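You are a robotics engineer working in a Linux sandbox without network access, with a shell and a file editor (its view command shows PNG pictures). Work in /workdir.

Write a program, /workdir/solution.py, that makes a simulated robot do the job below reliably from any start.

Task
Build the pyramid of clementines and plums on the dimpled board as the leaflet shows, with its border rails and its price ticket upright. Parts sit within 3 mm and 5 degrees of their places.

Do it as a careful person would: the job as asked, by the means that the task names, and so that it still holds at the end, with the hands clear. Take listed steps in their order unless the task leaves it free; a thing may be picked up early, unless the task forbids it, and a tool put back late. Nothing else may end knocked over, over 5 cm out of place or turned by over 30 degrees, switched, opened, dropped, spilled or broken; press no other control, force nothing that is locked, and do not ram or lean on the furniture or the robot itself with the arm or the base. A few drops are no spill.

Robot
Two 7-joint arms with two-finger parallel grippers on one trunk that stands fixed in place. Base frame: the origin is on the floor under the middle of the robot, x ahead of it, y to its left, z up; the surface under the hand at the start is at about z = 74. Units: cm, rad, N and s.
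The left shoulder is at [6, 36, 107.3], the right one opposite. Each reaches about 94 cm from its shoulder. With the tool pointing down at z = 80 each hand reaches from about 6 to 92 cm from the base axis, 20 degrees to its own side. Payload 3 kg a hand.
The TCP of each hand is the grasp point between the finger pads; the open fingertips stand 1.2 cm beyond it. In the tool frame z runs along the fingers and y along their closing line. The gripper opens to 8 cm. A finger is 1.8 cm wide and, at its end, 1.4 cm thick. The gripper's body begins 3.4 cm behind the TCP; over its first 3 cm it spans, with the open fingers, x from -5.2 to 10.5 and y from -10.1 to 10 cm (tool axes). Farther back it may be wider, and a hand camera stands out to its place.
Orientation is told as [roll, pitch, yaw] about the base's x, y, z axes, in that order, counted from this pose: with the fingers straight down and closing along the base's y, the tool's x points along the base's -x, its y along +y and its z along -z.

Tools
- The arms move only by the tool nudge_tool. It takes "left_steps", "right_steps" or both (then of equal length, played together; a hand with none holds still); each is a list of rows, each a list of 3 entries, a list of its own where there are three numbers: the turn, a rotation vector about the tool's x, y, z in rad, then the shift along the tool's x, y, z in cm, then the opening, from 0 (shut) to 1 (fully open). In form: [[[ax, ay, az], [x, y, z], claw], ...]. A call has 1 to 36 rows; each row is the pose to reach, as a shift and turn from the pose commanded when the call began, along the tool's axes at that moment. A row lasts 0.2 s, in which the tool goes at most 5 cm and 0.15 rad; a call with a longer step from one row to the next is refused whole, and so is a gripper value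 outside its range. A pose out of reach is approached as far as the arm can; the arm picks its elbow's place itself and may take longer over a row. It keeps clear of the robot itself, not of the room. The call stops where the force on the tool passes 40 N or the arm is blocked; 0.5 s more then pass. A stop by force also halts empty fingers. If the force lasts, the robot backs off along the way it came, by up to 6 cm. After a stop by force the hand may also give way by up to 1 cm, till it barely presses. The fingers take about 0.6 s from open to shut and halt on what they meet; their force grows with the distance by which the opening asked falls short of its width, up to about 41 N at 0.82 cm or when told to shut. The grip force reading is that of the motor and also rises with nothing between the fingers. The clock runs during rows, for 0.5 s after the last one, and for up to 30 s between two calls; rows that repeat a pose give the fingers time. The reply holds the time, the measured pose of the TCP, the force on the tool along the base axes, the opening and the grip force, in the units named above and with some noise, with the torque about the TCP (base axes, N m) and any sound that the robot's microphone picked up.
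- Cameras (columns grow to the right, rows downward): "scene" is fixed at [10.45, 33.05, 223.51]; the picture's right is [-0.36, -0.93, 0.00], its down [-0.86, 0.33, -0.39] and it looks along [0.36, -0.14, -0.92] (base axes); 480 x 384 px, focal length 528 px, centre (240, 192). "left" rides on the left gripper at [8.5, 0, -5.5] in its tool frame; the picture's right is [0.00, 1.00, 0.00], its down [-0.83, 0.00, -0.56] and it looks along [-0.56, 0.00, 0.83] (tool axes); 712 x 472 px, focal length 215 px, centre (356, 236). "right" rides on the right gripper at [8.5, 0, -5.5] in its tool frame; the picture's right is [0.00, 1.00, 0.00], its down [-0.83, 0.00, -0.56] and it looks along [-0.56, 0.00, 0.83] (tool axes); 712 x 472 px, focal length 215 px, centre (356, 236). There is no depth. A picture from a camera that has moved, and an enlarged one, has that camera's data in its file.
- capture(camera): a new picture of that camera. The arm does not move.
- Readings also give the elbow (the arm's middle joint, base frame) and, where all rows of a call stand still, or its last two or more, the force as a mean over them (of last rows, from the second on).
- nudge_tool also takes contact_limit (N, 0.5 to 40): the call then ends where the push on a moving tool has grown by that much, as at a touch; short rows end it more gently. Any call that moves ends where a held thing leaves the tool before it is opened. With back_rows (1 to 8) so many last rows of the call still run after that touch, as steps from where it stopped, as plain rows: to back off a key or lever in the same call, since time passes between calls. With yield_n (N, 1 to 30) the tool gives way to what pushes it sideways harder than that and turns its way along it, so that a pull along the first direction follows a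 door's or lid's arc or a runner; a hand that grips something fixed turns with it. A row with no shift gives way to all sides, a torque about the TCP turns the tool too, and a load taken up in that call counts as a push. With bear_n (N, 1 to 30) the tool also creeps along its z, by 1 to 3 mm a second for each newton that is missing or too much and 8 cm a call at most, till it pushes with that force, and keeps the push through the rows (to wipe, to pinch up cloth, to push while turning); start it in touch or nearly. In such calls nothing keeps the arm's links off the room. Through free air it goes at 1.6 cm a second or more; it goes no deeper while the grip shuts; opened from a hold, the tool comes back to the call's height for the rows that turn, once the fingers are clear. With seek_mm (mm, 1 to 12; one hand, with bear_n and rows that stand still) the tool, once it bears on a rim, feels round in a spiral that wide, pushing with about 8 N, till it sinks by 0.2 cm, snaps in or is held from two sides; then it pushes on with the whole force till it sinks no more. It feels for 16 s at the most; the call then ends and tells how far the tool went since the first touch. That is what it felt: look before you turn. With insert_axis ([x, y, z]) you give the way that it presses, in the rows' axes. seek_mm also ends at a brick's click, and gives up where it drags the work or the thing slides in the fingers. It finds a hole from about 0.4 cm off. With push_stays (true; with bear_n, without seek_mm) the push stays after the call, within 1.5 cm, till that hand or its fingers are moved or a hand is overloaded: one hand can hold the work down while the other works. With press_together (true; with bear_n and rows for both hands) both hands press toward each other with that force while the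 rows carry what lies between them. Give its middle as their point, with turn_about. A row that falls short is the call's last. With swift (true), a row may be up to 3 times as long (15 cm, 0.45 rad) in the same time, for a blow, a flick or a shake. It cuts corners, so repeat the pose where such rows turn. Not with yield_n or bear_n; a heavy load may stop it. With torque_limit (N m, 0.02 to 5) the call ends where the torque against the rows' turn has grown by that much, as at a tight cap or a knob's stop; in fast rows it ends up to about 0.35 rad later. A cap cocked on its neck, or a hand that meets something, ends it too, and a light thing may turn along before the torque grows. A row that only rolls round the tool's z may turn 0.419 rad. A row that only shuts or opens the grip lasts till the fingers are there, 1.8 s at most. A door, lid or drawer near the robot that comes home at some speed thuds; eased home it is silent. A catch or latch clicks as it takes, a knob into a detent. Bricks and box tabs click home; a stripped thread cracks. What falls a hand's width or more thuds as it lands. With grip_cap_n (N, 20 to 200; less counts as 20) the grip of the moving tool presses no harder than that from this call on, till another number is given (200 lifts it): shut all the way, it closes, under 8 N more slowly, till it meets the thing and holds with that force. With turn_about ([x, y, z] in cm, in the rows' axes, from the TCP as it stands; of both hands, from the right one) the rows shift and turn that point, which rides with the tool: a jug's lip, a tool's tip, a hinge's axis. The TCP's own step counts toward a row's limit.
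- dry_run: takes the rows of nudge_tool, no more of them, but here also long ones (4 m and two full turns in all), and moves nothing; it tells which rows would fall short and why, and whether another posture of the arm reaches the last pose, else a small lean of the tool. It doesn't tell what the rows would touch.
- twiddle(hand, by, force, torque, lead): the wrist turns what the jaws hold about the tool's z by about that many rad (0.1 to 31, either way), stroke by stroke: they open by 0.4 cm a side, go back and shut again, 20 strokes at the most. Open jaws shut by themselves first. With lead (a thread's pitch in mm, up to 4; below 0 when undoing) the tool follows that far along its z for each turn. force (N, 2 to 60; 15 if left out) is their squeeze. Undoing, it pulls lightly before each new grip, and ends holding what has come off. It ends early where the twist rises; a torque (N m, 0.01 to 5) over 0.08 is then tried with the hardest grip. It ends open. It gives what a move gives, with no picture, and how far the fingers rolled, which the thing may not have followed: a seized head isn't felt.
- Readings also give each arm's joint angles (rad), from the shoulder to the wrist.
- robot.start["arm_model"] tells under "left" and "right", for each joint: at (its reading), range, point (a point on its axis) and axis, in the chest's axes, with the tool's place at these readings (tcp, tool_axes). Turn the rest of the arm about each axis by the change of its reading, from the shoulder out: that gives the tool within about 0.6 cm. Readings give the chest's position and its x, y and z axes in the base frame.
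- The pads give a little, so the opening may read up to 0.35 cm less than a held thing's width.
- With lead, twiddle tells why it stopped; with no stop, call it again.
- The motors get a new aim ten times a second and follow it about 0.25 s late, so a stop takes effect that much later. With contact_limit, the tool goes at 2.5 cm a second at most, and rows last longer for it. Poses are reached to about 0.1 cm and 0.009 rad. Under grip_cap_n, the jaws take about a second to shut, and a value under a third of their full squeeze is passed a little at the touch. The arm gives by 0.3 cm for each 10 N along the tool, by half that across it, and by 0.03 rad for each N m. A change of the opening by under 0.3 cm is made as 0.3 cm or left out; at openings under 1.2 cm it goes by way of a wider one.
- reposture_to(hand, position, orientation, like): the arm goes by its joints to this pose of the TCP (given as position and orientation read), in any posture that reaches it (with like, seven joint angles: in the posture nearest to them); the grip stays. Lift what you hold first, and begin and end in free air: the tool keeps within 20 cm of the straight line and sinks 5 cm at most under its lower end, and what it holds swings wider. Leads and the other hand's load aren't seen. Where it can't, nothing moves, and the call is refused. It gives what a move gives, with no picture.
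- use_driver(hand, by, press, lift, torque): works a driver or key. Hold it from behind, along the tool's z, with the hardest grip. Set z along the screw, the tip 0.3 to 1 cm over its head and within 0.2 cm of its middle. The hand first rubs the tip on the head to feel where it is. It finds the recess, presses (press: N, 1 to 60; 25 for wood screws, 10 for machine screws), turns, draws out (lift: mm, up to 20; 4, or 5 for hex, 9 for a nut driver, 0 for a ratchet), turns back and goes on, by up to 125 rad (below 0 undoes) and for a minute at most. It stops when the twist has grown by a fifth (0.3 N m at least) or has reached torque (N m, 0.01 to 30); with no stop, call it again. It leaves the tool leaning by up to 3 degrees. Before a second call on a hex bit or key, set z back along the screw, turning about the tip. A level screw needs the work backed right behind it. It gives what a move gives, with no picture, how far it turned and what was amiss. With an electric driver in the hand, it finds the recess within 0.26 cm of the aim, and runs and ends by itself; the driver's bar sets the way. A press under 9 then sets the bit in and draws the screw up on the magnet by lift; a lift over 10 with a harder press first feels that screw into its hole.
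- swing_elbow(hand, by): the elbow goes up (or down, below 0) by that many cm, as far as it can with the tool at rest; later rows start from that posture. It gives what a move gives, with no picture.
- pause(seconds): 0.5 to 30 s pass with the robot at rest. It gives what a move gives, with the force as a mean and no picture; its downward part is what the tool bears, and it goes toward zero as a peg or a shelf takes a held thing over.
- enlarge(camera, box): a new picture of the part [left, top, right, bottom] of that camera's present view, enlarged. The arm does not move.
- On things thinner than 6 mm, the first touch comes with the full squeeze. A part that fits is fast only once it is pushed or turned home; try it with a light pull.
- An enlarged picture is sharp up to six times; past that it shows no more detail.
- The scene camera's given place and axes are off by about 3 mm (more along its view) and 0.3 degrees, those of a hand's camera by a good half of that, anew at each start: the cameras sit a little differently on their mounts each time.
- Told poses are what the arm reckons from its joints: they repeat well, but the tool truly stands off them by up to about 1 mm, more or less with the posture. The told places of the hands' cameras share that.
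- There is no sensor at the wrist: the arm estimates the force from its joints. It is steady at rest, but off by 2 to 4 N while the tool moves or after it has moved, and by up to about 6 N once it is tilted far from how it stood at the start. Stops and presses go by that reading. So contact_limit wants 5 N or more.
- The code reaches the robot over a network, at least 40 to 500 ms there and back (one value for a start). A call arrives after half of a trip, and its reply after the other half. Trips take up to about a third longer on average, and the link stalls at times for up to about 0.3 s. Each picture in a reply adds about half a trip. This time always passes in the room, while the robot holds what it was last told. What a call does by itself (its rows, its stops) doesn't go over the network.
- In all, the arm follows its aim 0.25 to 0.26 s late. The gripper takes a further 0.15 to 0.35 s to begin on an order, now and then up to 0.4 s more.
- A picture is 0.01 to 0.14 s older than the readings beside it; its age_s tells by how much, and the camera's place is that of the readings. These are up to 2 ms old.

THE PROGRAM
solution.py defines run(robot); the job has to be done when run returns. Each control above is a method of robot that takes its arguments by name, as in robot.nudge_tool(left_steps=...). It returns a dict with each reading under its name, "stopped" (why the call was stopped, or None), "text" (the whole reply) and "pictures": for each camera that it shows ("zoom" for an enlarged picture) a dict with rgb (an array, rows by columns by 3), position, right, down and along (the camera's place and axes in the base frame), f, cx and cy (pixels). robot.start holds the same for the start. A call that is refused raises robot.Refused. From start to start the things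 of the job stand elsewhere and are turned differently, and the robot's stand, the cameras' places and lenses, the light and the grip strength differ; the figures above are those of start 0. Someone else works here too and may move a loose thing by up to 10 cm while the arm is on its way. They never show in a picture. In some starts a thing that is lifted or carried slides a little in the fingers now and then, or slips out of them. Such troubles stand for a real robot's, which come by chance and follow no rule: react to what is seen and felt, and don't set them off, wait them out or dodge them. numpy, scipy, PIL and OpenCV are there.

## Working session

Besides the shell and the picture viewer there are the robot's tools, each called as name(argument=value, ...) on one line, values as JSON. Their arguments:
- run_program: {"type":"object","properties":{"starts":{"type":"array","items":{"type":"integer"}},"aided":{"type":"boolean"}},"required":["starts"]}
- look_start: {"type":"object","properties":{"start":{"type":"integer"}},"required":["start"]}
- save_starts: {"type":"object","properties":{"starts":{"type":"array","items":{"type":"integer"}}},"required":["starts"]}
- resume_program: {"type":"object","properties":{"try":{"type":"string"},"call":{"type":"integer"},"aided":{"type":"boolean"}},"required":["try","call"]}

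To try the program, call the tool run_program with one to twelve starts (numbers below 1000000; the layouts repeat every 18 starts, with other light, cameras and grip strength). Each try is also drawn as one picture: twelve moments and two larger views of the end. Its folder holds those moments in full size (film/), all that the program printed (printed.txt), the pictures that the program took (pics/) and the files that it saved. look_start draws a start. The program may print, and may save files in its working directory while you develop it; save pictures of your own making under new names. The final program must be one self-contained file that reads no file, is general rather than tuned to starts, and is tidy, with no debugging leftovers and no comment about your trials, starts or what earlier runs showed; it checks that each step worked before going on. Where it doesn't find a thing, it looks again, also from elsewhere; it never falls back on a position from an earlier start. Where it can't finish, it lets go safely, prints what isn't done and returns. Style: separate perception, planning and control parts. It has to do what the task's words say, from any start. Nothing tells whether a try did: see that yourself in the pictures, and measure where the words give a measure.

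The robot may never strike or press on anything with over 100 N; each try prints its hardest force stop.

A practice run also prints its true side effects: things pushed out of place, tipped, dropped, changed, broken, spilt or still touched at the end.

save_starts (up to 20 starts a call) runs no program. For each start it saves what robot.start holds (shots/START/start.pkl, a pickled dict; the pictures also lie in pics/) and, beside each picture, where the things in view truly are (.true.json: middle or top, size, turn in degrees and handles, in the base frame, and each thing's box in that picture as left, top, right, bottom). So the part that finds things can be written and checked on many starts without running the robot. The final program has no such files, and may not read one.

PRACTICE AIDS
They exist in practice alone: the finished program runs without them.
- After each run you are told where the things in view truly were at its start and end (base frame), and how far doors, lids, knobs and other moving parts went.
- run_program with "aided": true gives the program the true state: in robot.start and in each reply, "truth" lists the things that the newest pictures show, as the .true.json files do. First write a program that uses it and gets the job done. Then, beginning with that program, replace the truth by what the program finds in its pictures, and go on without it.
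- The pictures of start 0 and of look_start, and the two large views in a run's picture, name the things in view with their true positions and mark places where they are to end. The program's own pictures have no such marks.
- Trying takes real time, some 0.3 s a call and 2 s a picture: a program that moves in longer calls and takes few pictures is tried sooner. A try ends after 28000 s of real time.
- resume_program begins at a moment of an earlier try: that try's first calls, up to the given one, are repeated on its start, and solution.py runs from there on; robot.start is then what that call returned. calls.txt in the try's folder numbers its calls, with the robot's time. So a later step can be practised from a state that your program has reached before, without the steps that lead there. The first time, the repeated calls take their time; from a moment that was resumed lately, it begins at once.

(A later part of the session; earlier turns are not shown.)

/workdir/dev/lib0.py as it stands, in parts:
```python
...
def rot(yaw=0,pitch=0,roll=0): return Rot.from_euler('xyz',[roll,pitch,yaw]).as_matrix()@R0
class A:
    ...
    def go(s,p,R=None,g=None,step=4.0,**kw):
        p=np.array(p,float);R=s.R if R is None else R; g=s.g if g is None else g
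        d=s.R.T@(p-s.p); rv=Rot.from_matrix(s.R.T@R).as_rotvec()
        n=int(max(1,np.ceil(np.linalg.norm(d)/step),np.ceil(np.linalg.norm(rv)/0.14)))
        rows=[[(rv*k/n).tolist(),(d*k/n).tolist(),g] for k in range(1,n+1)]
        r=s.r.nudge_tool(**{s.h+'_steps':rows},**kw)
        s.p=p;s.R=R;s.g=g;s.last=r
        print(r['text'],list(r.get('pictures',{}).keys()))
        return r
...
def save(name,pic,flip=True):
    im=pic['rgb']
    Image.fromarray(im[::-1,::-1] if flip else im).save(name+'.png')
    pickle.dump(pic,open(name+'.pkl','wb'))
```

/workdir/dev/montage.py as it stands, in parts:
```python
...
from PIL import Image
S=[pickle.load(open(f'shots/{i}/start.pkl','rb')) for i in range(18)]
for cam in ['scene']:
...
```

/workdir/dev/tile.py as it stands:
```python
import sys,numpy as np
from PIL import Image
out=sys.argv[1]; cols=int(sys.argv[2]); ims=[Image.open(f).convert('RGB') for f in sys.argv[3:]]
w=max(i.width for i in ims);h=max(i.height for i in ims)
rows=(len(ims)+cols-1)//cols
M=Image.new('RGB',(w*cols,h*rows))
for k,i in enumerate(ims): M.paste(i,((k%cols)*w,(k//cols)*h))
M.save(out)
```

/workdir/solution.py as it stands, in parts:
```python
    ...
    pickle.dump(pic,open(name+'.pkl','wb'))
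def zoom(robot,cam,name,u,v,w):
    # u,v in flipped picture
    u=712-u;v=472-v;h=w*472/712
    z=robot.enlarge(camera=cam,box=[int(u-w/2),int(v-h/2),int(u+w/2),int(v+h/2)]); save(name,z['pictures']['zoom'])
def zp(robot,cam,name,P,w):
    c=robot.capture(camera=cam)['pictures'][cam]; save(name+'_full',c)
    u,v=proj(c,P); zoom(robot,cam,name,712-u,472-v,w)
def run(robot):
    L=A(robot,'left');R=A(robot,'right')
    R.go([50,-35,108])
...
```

View /workdir/view/a.png

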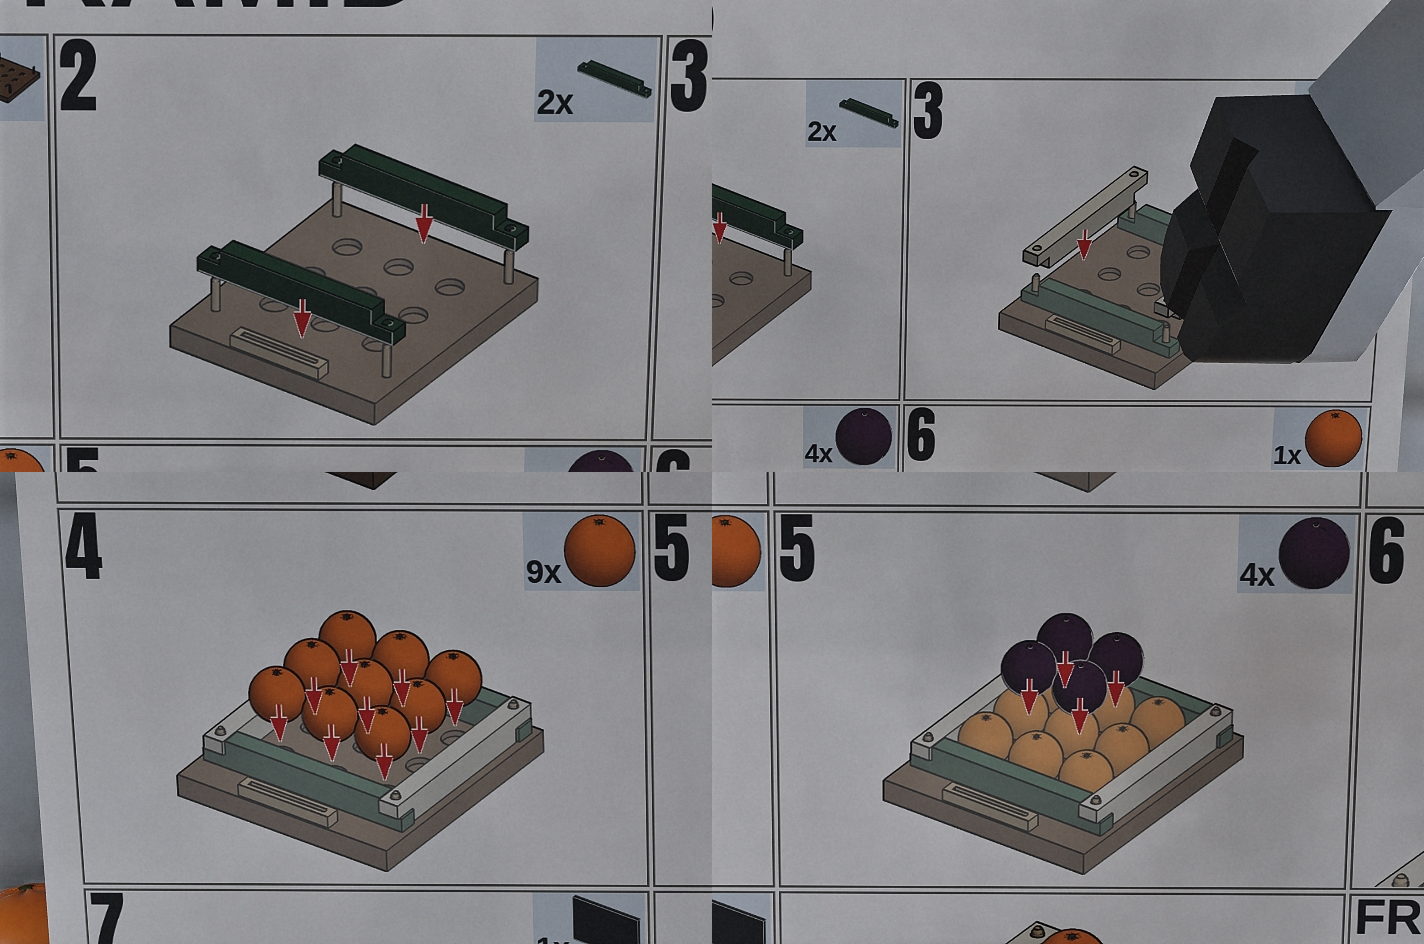

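View /workdir/view/b.png

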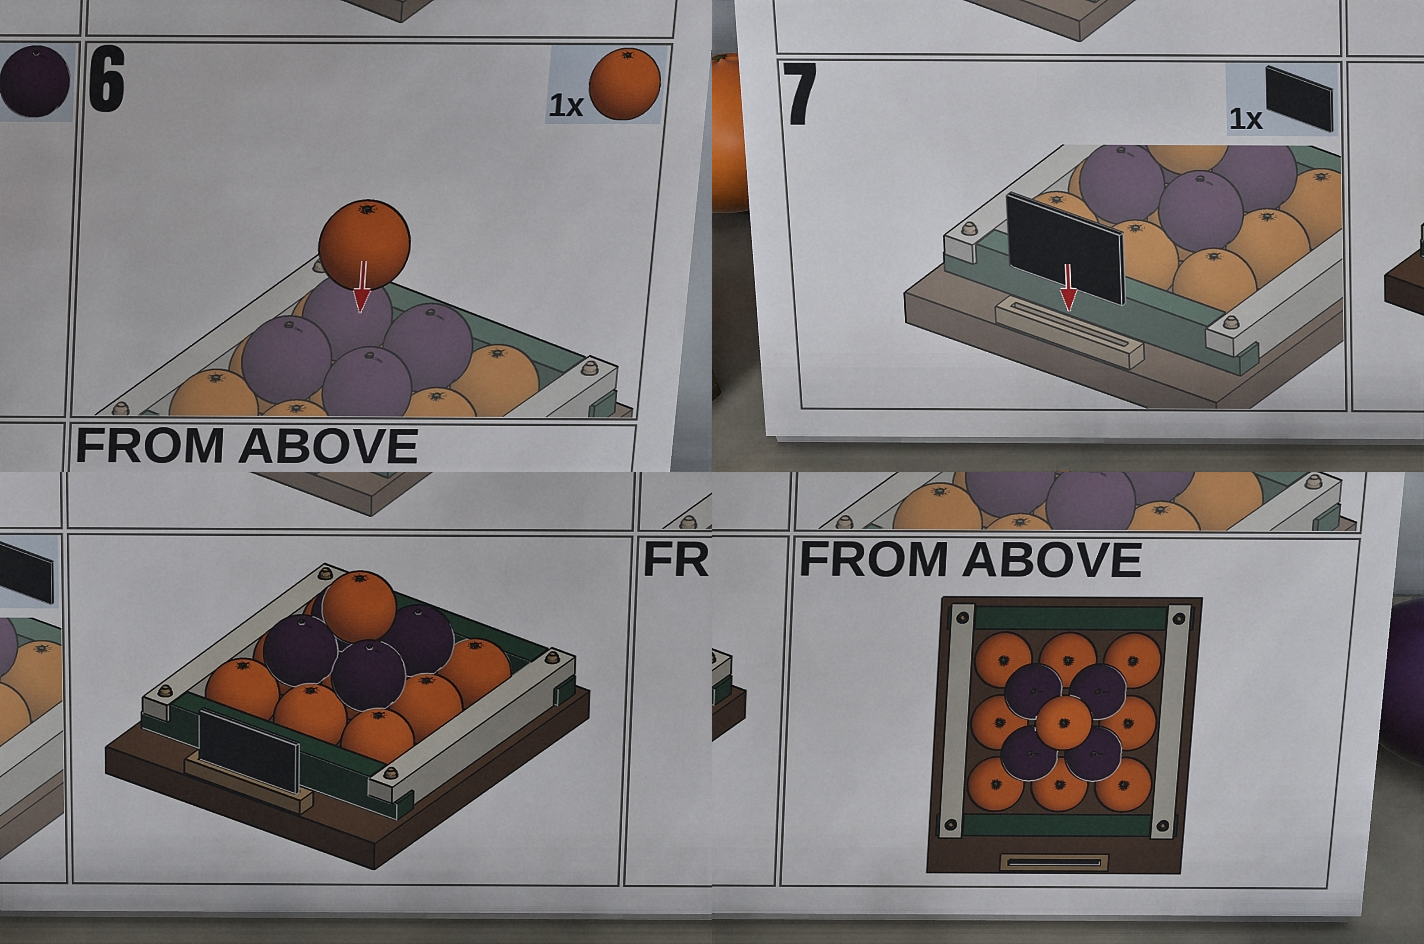

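View /workdir/view/c.png

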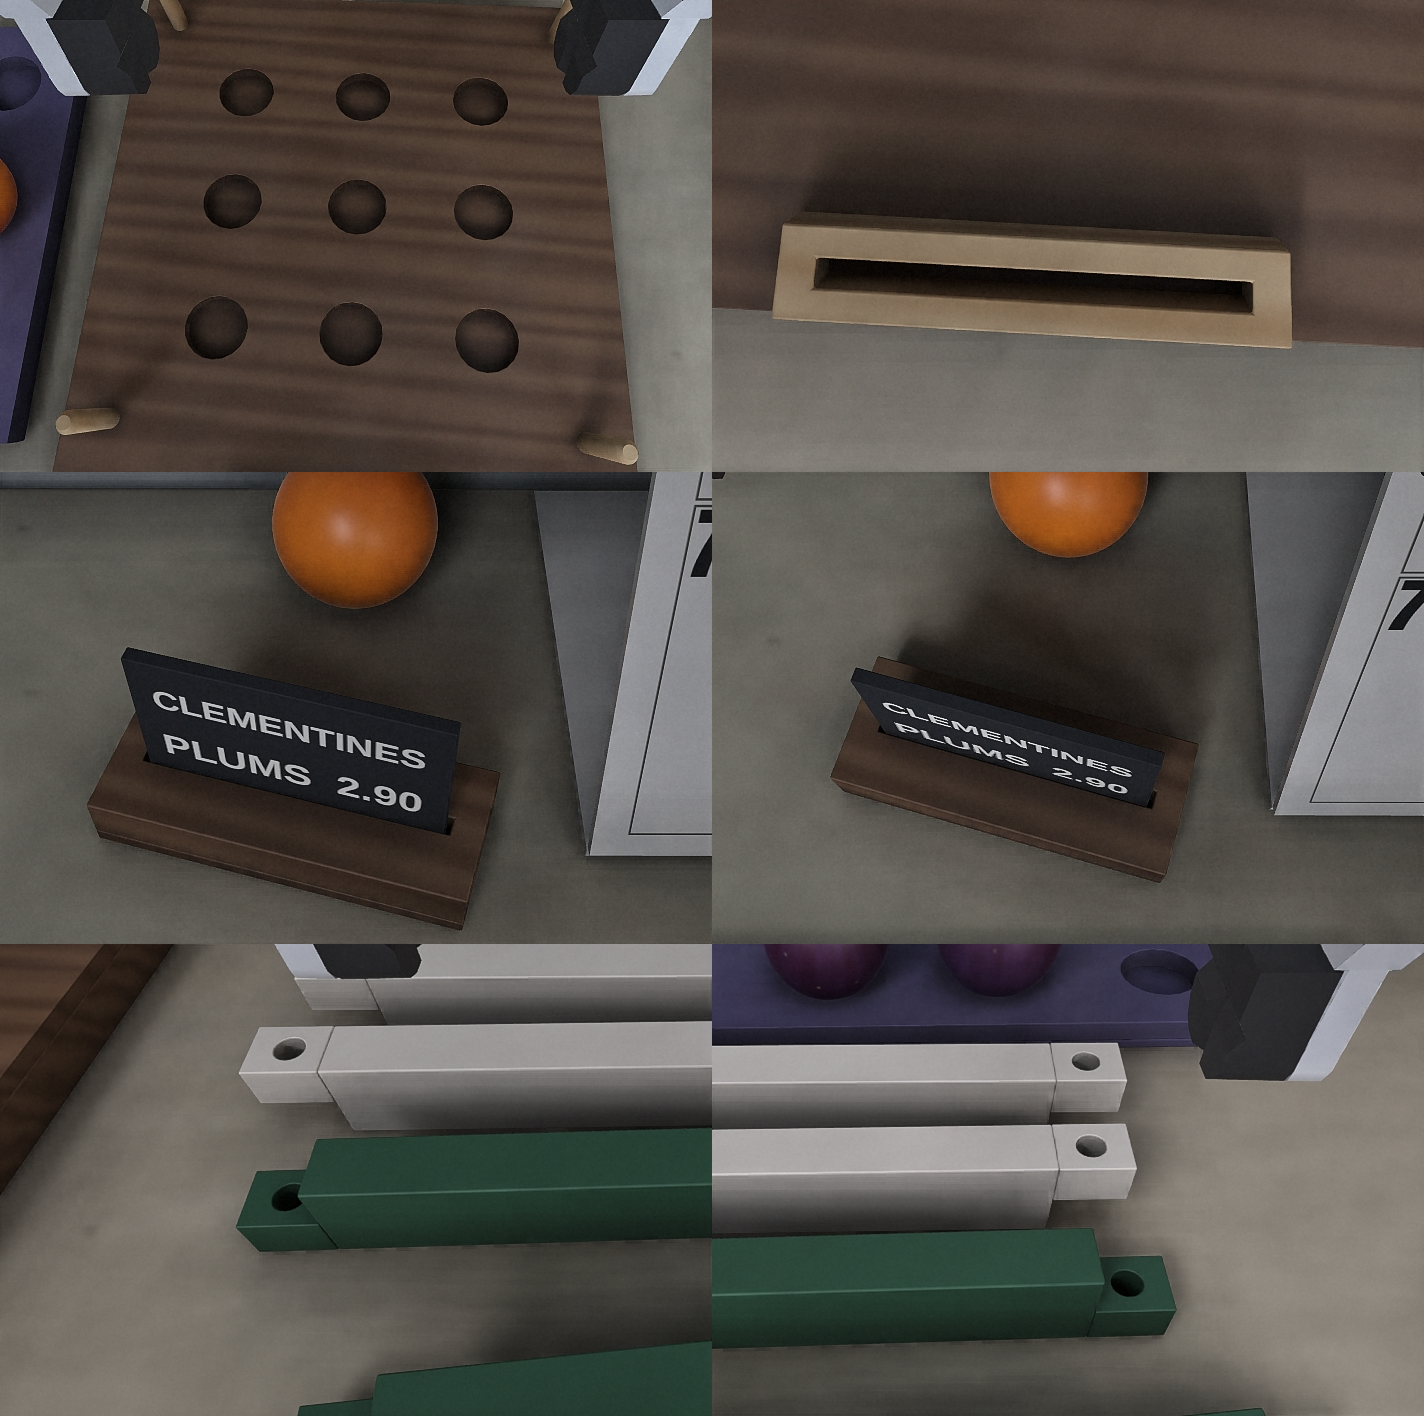

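```bash
cd /workdir; cat > dev/meas.py <<'E'
import pickle,numpy as np,cv2,sys
from PIL import Image
def load(n): return pickle.load(open(n+'.pkl','rb'))
def ray(c,u,v,flip=True):
    if flip: u=711-u;v=471-v
    u+=0.5;v+=0.5
    d=c['along']+c['right']*(u-c['cx'])/c['f']+c['down']*(v-c['cy'])/c['f']; return d/np.linalg.norm(d)
def hit(c,u,v,z):
    d=ray(c,u,v); return c['position']+d*(z-c['position'][2])/d[2]
def proj(c,P):
    d=np.array(P,float)-c['position']
    return np.stack([c['cx']+c['f']*(d@c['right'])/(d@c['along'])-.5,c['cy']+c['f']*(d@c['down'])/(d@c['along'])-.5],-1)
def ortho(c,cx,cy,yaw,z,half,res=30):
    n=int(2*half*res); g=(np.arange(n)-n/2+.5)/res
    a,b=np.meshgrid(g,-g)
    X=cx+a*np.cos(yaw)-b*np.sin(yaw);Y=cy+a*np.sin(yaw)+b*np.cos(yaw)
    uv=proj(c,np.stack([X,Y,np.full_like(X,z)],-1)).astype(np.float32)
    return cv2.remap(c['rgb'],uv[...,0],uv[...,1],cv2.INTER_CUBIC)
def tri(obs):
    A=np.zeros((3,3));b=np.zeros(3)
    for c,u,v in obs:
        d=ray(c,u,v);M=np.eye(3)-np.outer(d,d);A+=M;b+=M@c['position']
    return np.linalg.solve(A,b)
E
cat > dev/m1.py <<'E'
import sys; sys.path.insert(0,'dev')
from meas import *
d='runs/004_start0/'
b0=load(d+'b0');b1=load(d+'b1');bo=load('runs/003_start0/board');lz=load('runs/003_start0/leafz');l2=load('runs/003_start0/leaf2')
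print('dimple c',tri([(b0,357,207),(l2,354,452)]), tri([(b0,362,97),(l2,357,376)]))
for z in (76,):
    for uv in [(246,92),(362,97),(480,101),(232,201),(357,207),(483,212),(216,327),(351,333),(487,340)]: print(hit(b0,*uv,z).round(2))
print('pegtop',hit(b0,64,424,79.5),hit(b0,629,454,79.5))
ims=[]
for c in (b0,bo,b1):
    o=ortho(c,62.3,8.2,np.radians(-93),76,14,30)
    for k in range(0,840,30):
        o[k,::4]=255;o[::4,k]=255
    ims.append(o)
Image.fromarray(np.hstack(ims[:2])).save('view/a.png')
for z in (77,77.2):
  print('slot',z,[hit(b1,u-712,v,z).round(2) for u,v in [(783,224),(1290,252),(1292,348),(773,318),(817,257),(1253,281),(1253,314),(812,289)]])
t0=load(d+'t0');t1=load(d+'t1')
for a,b in [((126,648),(856,669)),((121,658),(851,681)),((461,722),(1164,752)),((459,733),(1163,764)),((87,805),(831,776)),((464,898),(1165,873)),((500,773),(1198,743)),((462,929),(1160,882)),((446,834),(1151,808)),((450,834),(1154,808))]:
    print('ticket',tri([(t0,a[0],a[1]-472),(t1,b[0]-712,b[1]-472)]).round(2))
r0=load(d+'r0');r1=load(d+'r1')
print('white',[hit(r0,u,v-944,76.8).round(2) for u,v in [(259,1027),(240,1073),(289,1049),(273,1051),(305,1047),(333,1026),(318,1072)]])
print('white',[hit(r1,u-712,v-944,76.8).round(2) for u,v in [(1127,1124),(1136,1168),(1091,1146),(1076,1146),(1106,1146)]])
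print('green',[hit(r1,u-712,v-944,75.4).round(2) for u,v in [(1162,1256),(1176,1309),(1127,1283),(1111,1283),(1143,1283)]],[hit(r1,u-712,v-944,76.8).round(2) for u,v in [(1093,1229),(1104,1282)]])
E
python3 dev/m1.py
```

```text
dimple c [60.33737871  7.95164476 84.16488388] [65.19490486  7.77193753 82.09129613]
[69.33 13.4  76.  ]
[69.04  7.73 76.  ]
[68.8   2.01 76.  ]
[63.64 13.67 76.  ]
[63.34  7.98 76.  ]
[63.09  2.29 76.  ]
[57.95 13.94 76.  ]
[57.7   8.23 76.  ]
[57.41  2.54 76.  ]
pegtop [54.29939293 17.8280552  79.5       ] [53.38774132 -0.98550319 79.5       ]
slot 77 [array([51.35, 13.49, 77.  ]), array([50.88,  3.64, 77.  ]), array([49.27,  3.72, 77.  ]), array([49.75, 13.54, 77.  ]), array([50.78, 12.78, 77.  ]), array([50.39,  4.39, 77.  ]), array([49.83,  4.42, 77.  ]), array([50.23, 12.84, 77.  ])]
slot 77.2 [array([51.39, 13.44, 77.2 ]), array([50.93,  3.69, 77.2 ]), array([49.33,  3.76, 77.2 ]), array([49.8 , 13.49, 77.2 ]), array([50.82, 12.73, 77.2 ]), array([50.43,  4.42, 77.2 ]), array([49.88,  4.45, 77.2 ]), array([50.28, 12.79, 77.2 ])]
ticket [81.43 38.32 79.62]
ticket [81.09 38.4  79.66]
ticket [79.26 30.61 79.57]
ticket [78.96 30.66 79.57]
ticket [79.75 39.9  75.46]
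ticket [76.89 30.31 75.71]
ticket [80.76 29.13 75.42]
ticket [76.86 30.25 74.08]
ticket [78.75 30.64 75.62]
ticket [78.75 30.54 75.62]
white [array([ 63.18, -10.98,  76.8 ]), array([ 61.24, -11.07,  76.8 ]), array([ 62.23, -12.21,  76.8 ]), array([ 62.14, -11.76,  76.8 ]), array([ 62.31, -12.67,  76.8 ]), array([ 63.22, -13.27,  76.8 ]), array([ 61.28, -13.37,  76.8 ])]
white [array([ 63.58, -32.02,  76.8 ]), array([ 61.68, -31.98,  76.8 ]), array([ 62.6 , -30.76,  76.8 ]), array([ 62.6, -30.3,  76.8]), array([ 62.6 , -31.22,  76.8 ])]
green [array([ 59.43, -32.73,  75.4 ]), array([ 57.53, -32.77,  75.4 ]), array([ 58.44, -31.52,  75.4 ]), array([ 58.44, -31.05,  75.4 ]), array([ 58.44, -31.99,  75.4 ])] [array([ 59.31, -30.37,  76.8 ]), array([ 57.46, -30.41,  76.8 ])]
```

View /workdir/view/a.png

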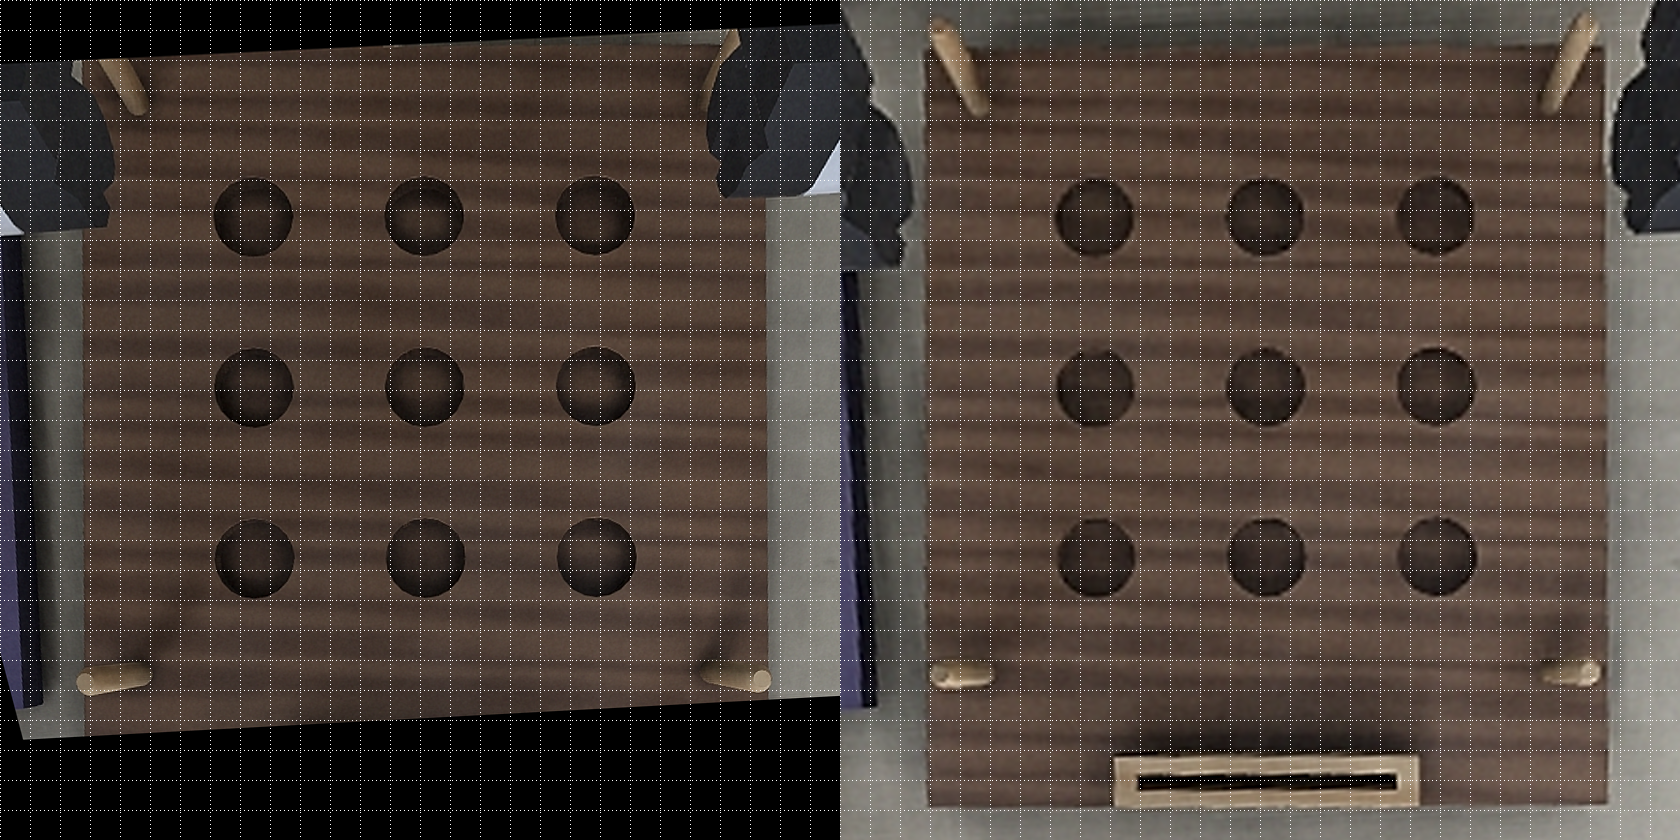

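```bash
cd /workdir; cat > dev/m2.py <<'E'
import sys; sys.path.insert(0,'dev')
from meas import *
d='runs/004_start0/'
lz=load('runs/003_start0/leafz');l2=load('runs/003_start0/leaf2');t0=load(d+'t0');t1=load(d+'t1')
print('top right',tri([(lz,579,130),(l2,533,94)]))
print('bot right',tri([(lz,565,414),(l2,515,312)]),hit(l2,515,313,74))
print('bot left',tri([(lz,186,414),(l2,226,313)]),hit(t0,587,855-472,74),hit(t1,1275-712,815-472,74))
print('back',hit(t0,535,491-472,74), hit(t0,300,488-472,74))
S=[pickle.load(open(f'shots/{i}/start.pkl','rb')) for i in range(18)]
import json
def top(c,z,x0=20,x1=105,y0=-60,y1=75,res=5):
    X,Y=np.meshgrid(np.arange(x1,x0,-1/res),np.arange(y1,y0,-1/res),indexing='ij')
    P=np.stack([X,Y,np.full_like(X,z)],-1)
    uv=proj(c,P).astype(np.float32); uv[((P-c['position'])@c['along'])<1]=-5
    return cv2.remap(c['rgb'],uv[...,0],uv[...,1],cv2.INTER_LINEAR)
ims=[]
for i in range(18):
    a=top(S[i]['pictures']['left'],74);b=top(S[i]['pictures']['right'],74)
    a[:,350:]=b[:,350:]
    a[25::50,::3]=255;a[::3,25::50]=255
    cv2.putText(a,str(i),(5,25),0,1,(255,255,0),2)
    ims.append(a)
for k in range(3):
    Image.fromarray(np.vstack([np.hstack(ims[k*6+r*2:k*6+r*2+2]) for r in range(3)])).save(f'view/top{k}.png')
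E
python3 dev/m2.py
```

```text
top right [ 88.27037969 -14.62507803 102.46553445]
bot right [ 77.84266006 -14.74032123  75.15572445] [ 78.81824494 -15.81599759  74.        ]
bot left [77.73712563 26.20544717 75.15504116] [79.0741752  26.73954801 74.        ] [78.89546987 26.69576692 74.        ]
back [93.70529725 26.64699654 74.        ] [93.87781934 34.84190713 74.        ]
```

View /workdir/view/top0.png

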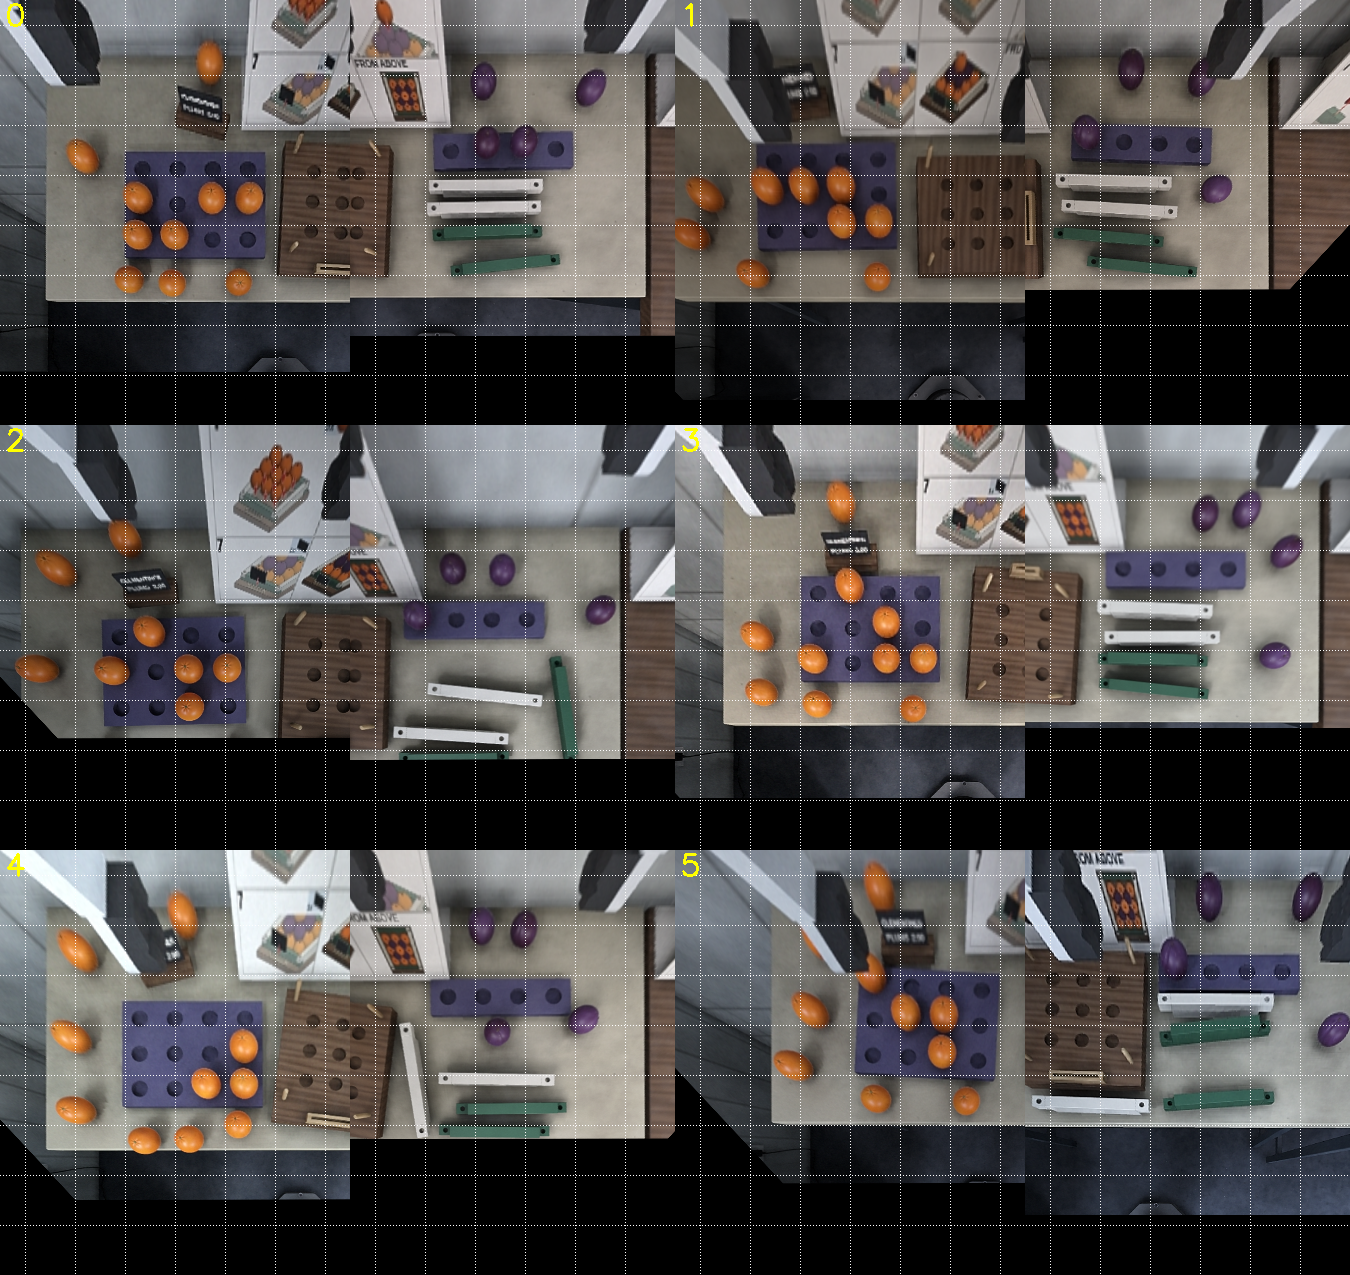

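View /workdir/view/top1.png

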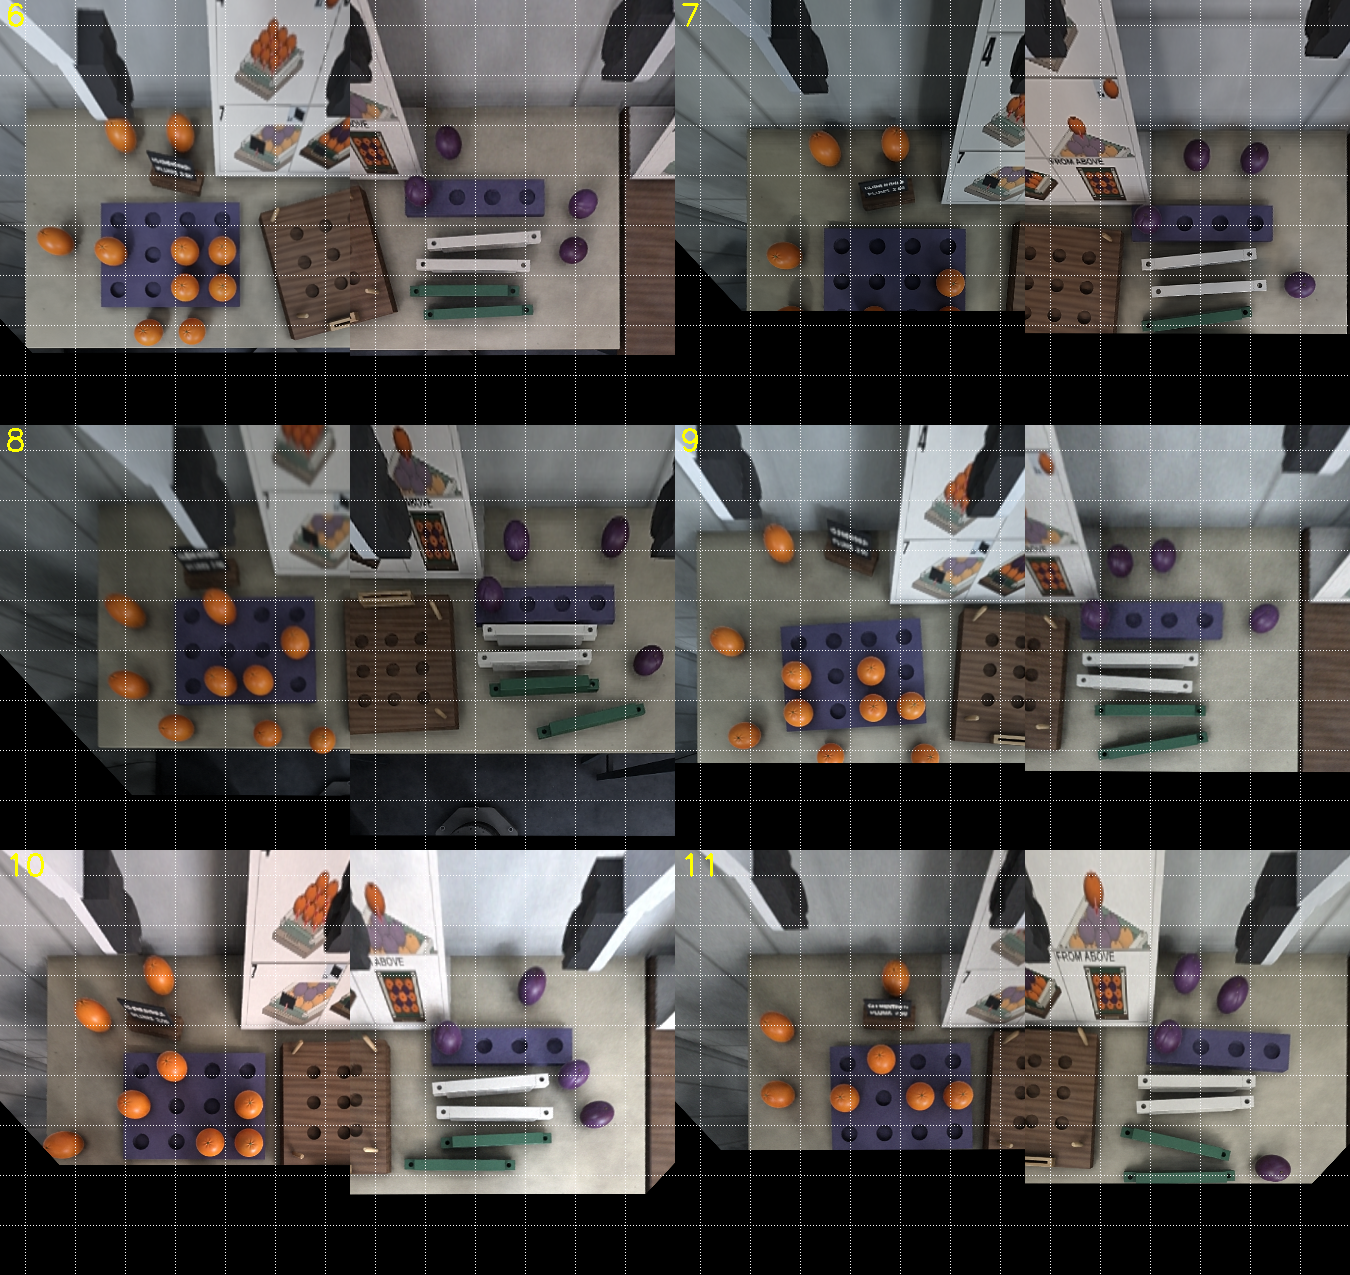

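View /workdir/view/top2.png

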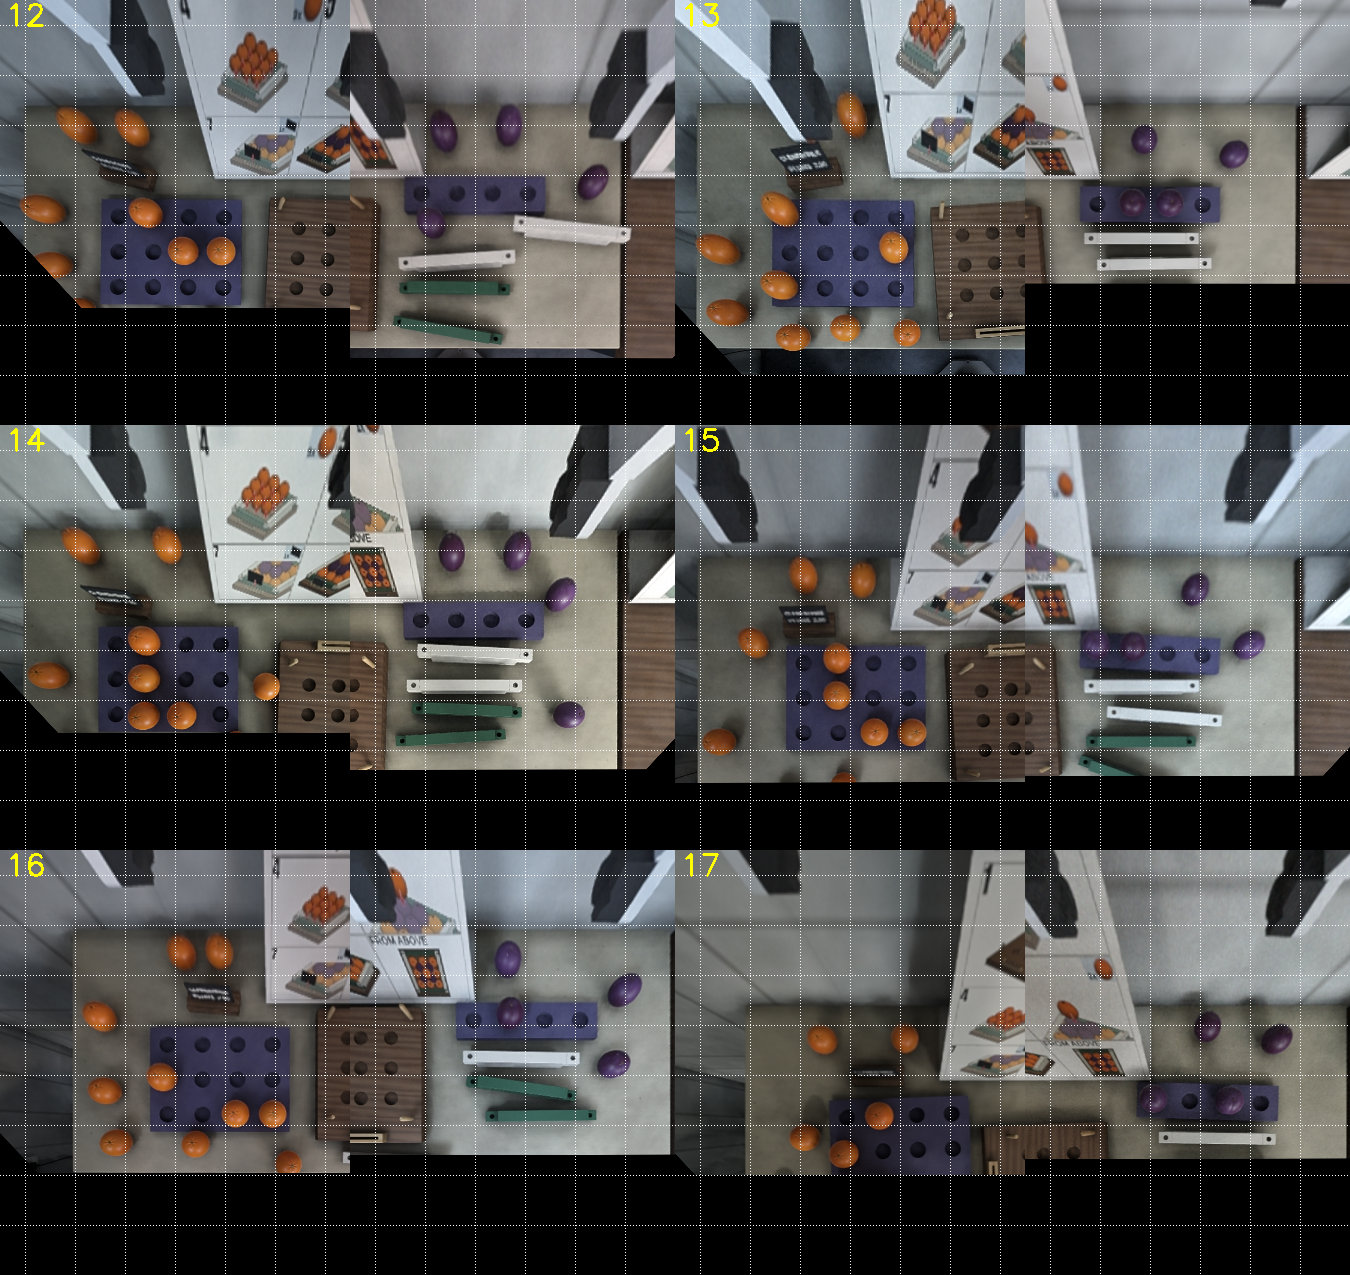

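```bash
cd /workdir; python3 - <<'E'
s=open('dev/lib0.py').read()
s=s.replace("""        print(r['text'],list(r.get('pictures',{}).keys()))""","""        print(s.h,'to',p.round(2),'at',r[s.h+'_position'],r[s.h+'_orientation'],'F',r[s.h+'_contact_force'],'gap',r[s.h+'_finger_gap'],r[s.h+'_finger_force'],r['stopped'],[l for l in r['text'].split('\\n') if 'reach' in l or 'sound' in l or 'stop' in l])
        if r['stopped'] or 'out of reach' in r['text']:
            s.p=np.array(r[s.h+'_position'],float);o=r[s.h+'_orientation']; s.R=rot(o[2],o[1],o[0])""")
s+='''
def zoom(robot,cam,name,u,v,w):
    u=712-u;v=472-v;h=w*472/712
    u=np.clip(u,w/2,712-w/2);v=np.clip(v,h/2,472-h/2)
    z=robot.enlarge(camera=cam,box=[int(u-w/2),int(v-h/2),int(u+w/2),int(v+h/2)]); save(name,z['pictures']['zoom'])
def zp(robot,cam,name,P,w):
    c=robot.capture(camera=cam)['pictures'][cam]; save(name+'_full',c)
    u,v=proj(c,P); zoom(robot,cam,name,712-u,472-v,w)
'''
open('dev/lib0.py','w').write(s)
E
cat dev/lib0.py > solution.py; cat >> solution.py <<'E'
def run(robot):
    L=A(robot,'left');R=A(robot,'right')
    # right hand shown to the left camera
    R.go([55,-15,108])
    L.go([50,25,105],rot(-np.pi/2,-0.4))
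    R.go([50,-12,108],rot(np.pi/2))
    zp(robot,'left','h0',[50,-12,113],200)
    zp(robot,'left','h0b',[50,-12,109],120)
    R.go([50,-12,108],g=0.25); R.go([50,-12,108]);
    zp(robot,'left','h1',[50,-12,109],120)
    R.go([50,-12,108],rot(0))
    zp(robot,'left','h2',[50,-12,113],200)
    zp(robot,'left','h2b',[50,-12,109],120)
    R.go([50,-35,108],rot(0),g=0)
    L.go([55,25,105],rot(0,0),g=0)
    # leaflet front
    L.go([70,8,88],rot(0,-0.7))
    L.go([86,8,88],step=0.5,contact_limit=6)
    L.go([70,8,88])
    L.go([70,40,95],rot(0,-0.7))
    zp(robot,'left','side',[90,27,80],300)
    L.go([86,46,88],rot(0,-0.7))
    L.go([99,46,88],step=0.5,contact_limit=6)
    L.go([80,46,90])
E
```

```text
(no output)
```

run_program(starts=[0])

```text
start 0: the program ran to its end; ended at 41 s after 27 calls; force stops 0; side effects: none; picture: runs/005_start0/film.png
truly, at the start (base frame, cm): dimpled display board middle [62.3, 8.2, 76.7], turned -93.0 degrees; green border rail middle [51.6, -25.6, 75.4], turned -84.0 degrees; green border rail middle [57.9, -22.1, 75.4], turned -88.0 degrees; white border rail middle [62.3, -21.3, 75.4], turned -89.0 degrees; white border rail middle [66.4, -21.7, 75.4], turned -90.0 degrees; clementine middle [57.0, 46.3, 77.1], turned -161.0 degrees; clementine middle [57.0, 39.5, 77.1], turned -160.0 degrees; clementine middle [48.3, 40.0, 76.4], turned 46.0 degrees; clementine middle [48.5, 27.6, 76.4], turned -134.0 degrees; clementine middle [63.7, 46.2, 77.1], turned -71.0 degrees; clementine middle [48.9, 48.1, 76.4], turned 1.0 degrees; clementine middle [63.7, 32.6, 77.1], turned 57.0 degrees; clementine middle [63.8, 25.8, 77.1], turned -74.0 degrees; clementine middle [71.9, 56.8, 76.4], turned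 -7.0 degrees; clementine middle [89.5, 33.2, 76.4], turned 53.0 degrees; plum middle [85.9, -21.3, 76.4], turned -134.0 degrees
truly, at the end (base frame, cm): dimpled display board middle [62.3, 8.2, 76.7], turned -93.0 degrees; green border rail middle [51.6, -25.6, 75.4], turned -84.0 degrees; green border rail middle [57.9, -22.1, 75.4], turned -88.0 degrees; white border rail middle [62.3, -21.3, 75.4], turned -89.0 degrees; white border rail middle [66.4, -21.7, 75.4], turned -90.0 degrees; clementine middle [57.0, 46.3, 77.1], turned -161.0 degrees; clementine middle [57.0, 39.5, 77.1], turned -160.0 degrees; clementine middle [48.3, 40.0, 76.4], turned 46.0 degrees; clementine middle [48.5, 27.6, 76.4], turned -134.0 degrees; clementine middle [63.7, 32.6, 77.1], turned 57.0 degrees; clementine middle [63.8, 25.8, 77.1], turned -74.0 degrees; clementine middle [71.9, 56.8, 76.4], turned -7.0 degrees; clementine middle [89.5, 33.2, 76.4], turned 53.0 degrees; plum middle [85.9, -21.3, 76.4], turned -134.0 degrees; plum middle [73.9, -21.8, 77.1], turned -5.0 degrees; plum middle [74.0, -28.7, 77.1], turned 67.0 degrees
right to [ 55. -15. 108.] at [55.01, -15.01, 107.97] [0.0, 0.0, 0.0] F [1.0, -0.3, -1.1] gap 8.0 0.1 None []
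left to [ 50.  25. 105.] at [50.06, 24.93, 105.04] [-0.002, -0.4, -1.576] F [-1.5, -0.6, -1.7] gap 8.0 0.1 None []
right to [ 50. -12. 108.] at [49.94, -12.06, 108.01] [-0.004, 0.0, 1.572] F [2.0, -0.2, -1.9] gap 8.0 0.2 None []
right to [ 50. -12. 108.] at [49.96, -12.06, 108.02] [-0.002, 0.0, 1.569] F [2.0, -0.2, -2.1] gap 1.98 0.0 None []
right to [ 50. -12. 108.] at [49.96, -12.06, 108.02] [-0.002, 0.0, 1.569] F [2.1, -0.2, -2.0] gap 1.98 0.1 None []
right to [ 50. -12. 108.] at [49.98, -12.02, 108.02] [-0.004, -0.002, -0.002] F [1.3, -0.6, -1.3] gap 1.98 0.1 None []
right to [ 50. -35. 108.] at [49.94, -35.09, 107.98] [0.0, -0.002, 0.004] F [2.3, 0.4, -1.2] gap 0.0 31.7 None []
left to [ 55.  25. 105.] at [55.01, 24.98, 105.04] [-0.002, 0.0, 0.0] F [0.4, 0.9, 0.0] gap 0.0 31.2 None []
left to [70.  8. 88.] at [69.96, 8.02, 88.03] [0.003, -0.698, 0.0] F [-0.7, 1.7, 0.6] gap 0.0 31.8 None []
left to [86.  8. 88.] at [84.13, 7.87, 88.22] [0.003, -0.702, -0.002] F [-2.5, 1.5, 3.3] gap 0.0 31.4 stopped in row 30 (left hand): the force on the tool changed by as much as was asked; the commanded pose now lies on the row's line, as far along as the tool got ["stopped in row 30 (left hand): the force on the tool changed by as much as was asked; the commanded pose now lies on the row's line, as far along as the tool got"]
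left to [70.  8. 88.] at [70.06, 8.05, 87.87] [0.003, -0.702, -0.003] F [-1.7, -1.0, 0.3] gap 0.0 31.6 None []
left to [70. 40. 95.] at [70.17, 40.05, 94.83] [-0.002, -0.698, -0.004] F [-1.4, -1.6, 0.6] gap 0.0 32.2 None []
left to [86. 46. 88.] at [86.13, 46.13, 87.69] [-0.005, -0.7, 0.002] F [-2.4, -0.3, -0.2] gap 0.0 31.6 None []
left to [99. 46. 88.] at [92.93, 46.14, 87.66] [-0.005, -0.698, 0.002] F [-2.3, -1.2, 0.6] gap 0.0 31.3 stopped in row 16 (left hand): the force on the tool changed by as much as was asked; the commanded pose now lies on the row's line, as far along as the tool got ["stopped in row 16 (left hand): the force on the tool changed by as much as was asked; the commanded pose now lies on the row's line, as far along as the tool got"]
left to [80. 46. 90.] at [80.02, 46.04, 90.08] [-0.005, -0.702, 0.003] F [-1.7, -0.6, 0.3] gap 0.0 32.1 None []
```

```bash
cd /workdir; d=runs/005_start0; python3 dev/tile.py view/a.png 2 $d/h0.png $d/h0b.png $d/h1.png $d/h2.png $d/h2b.png $d/side.png
```

```text
(no output)
```

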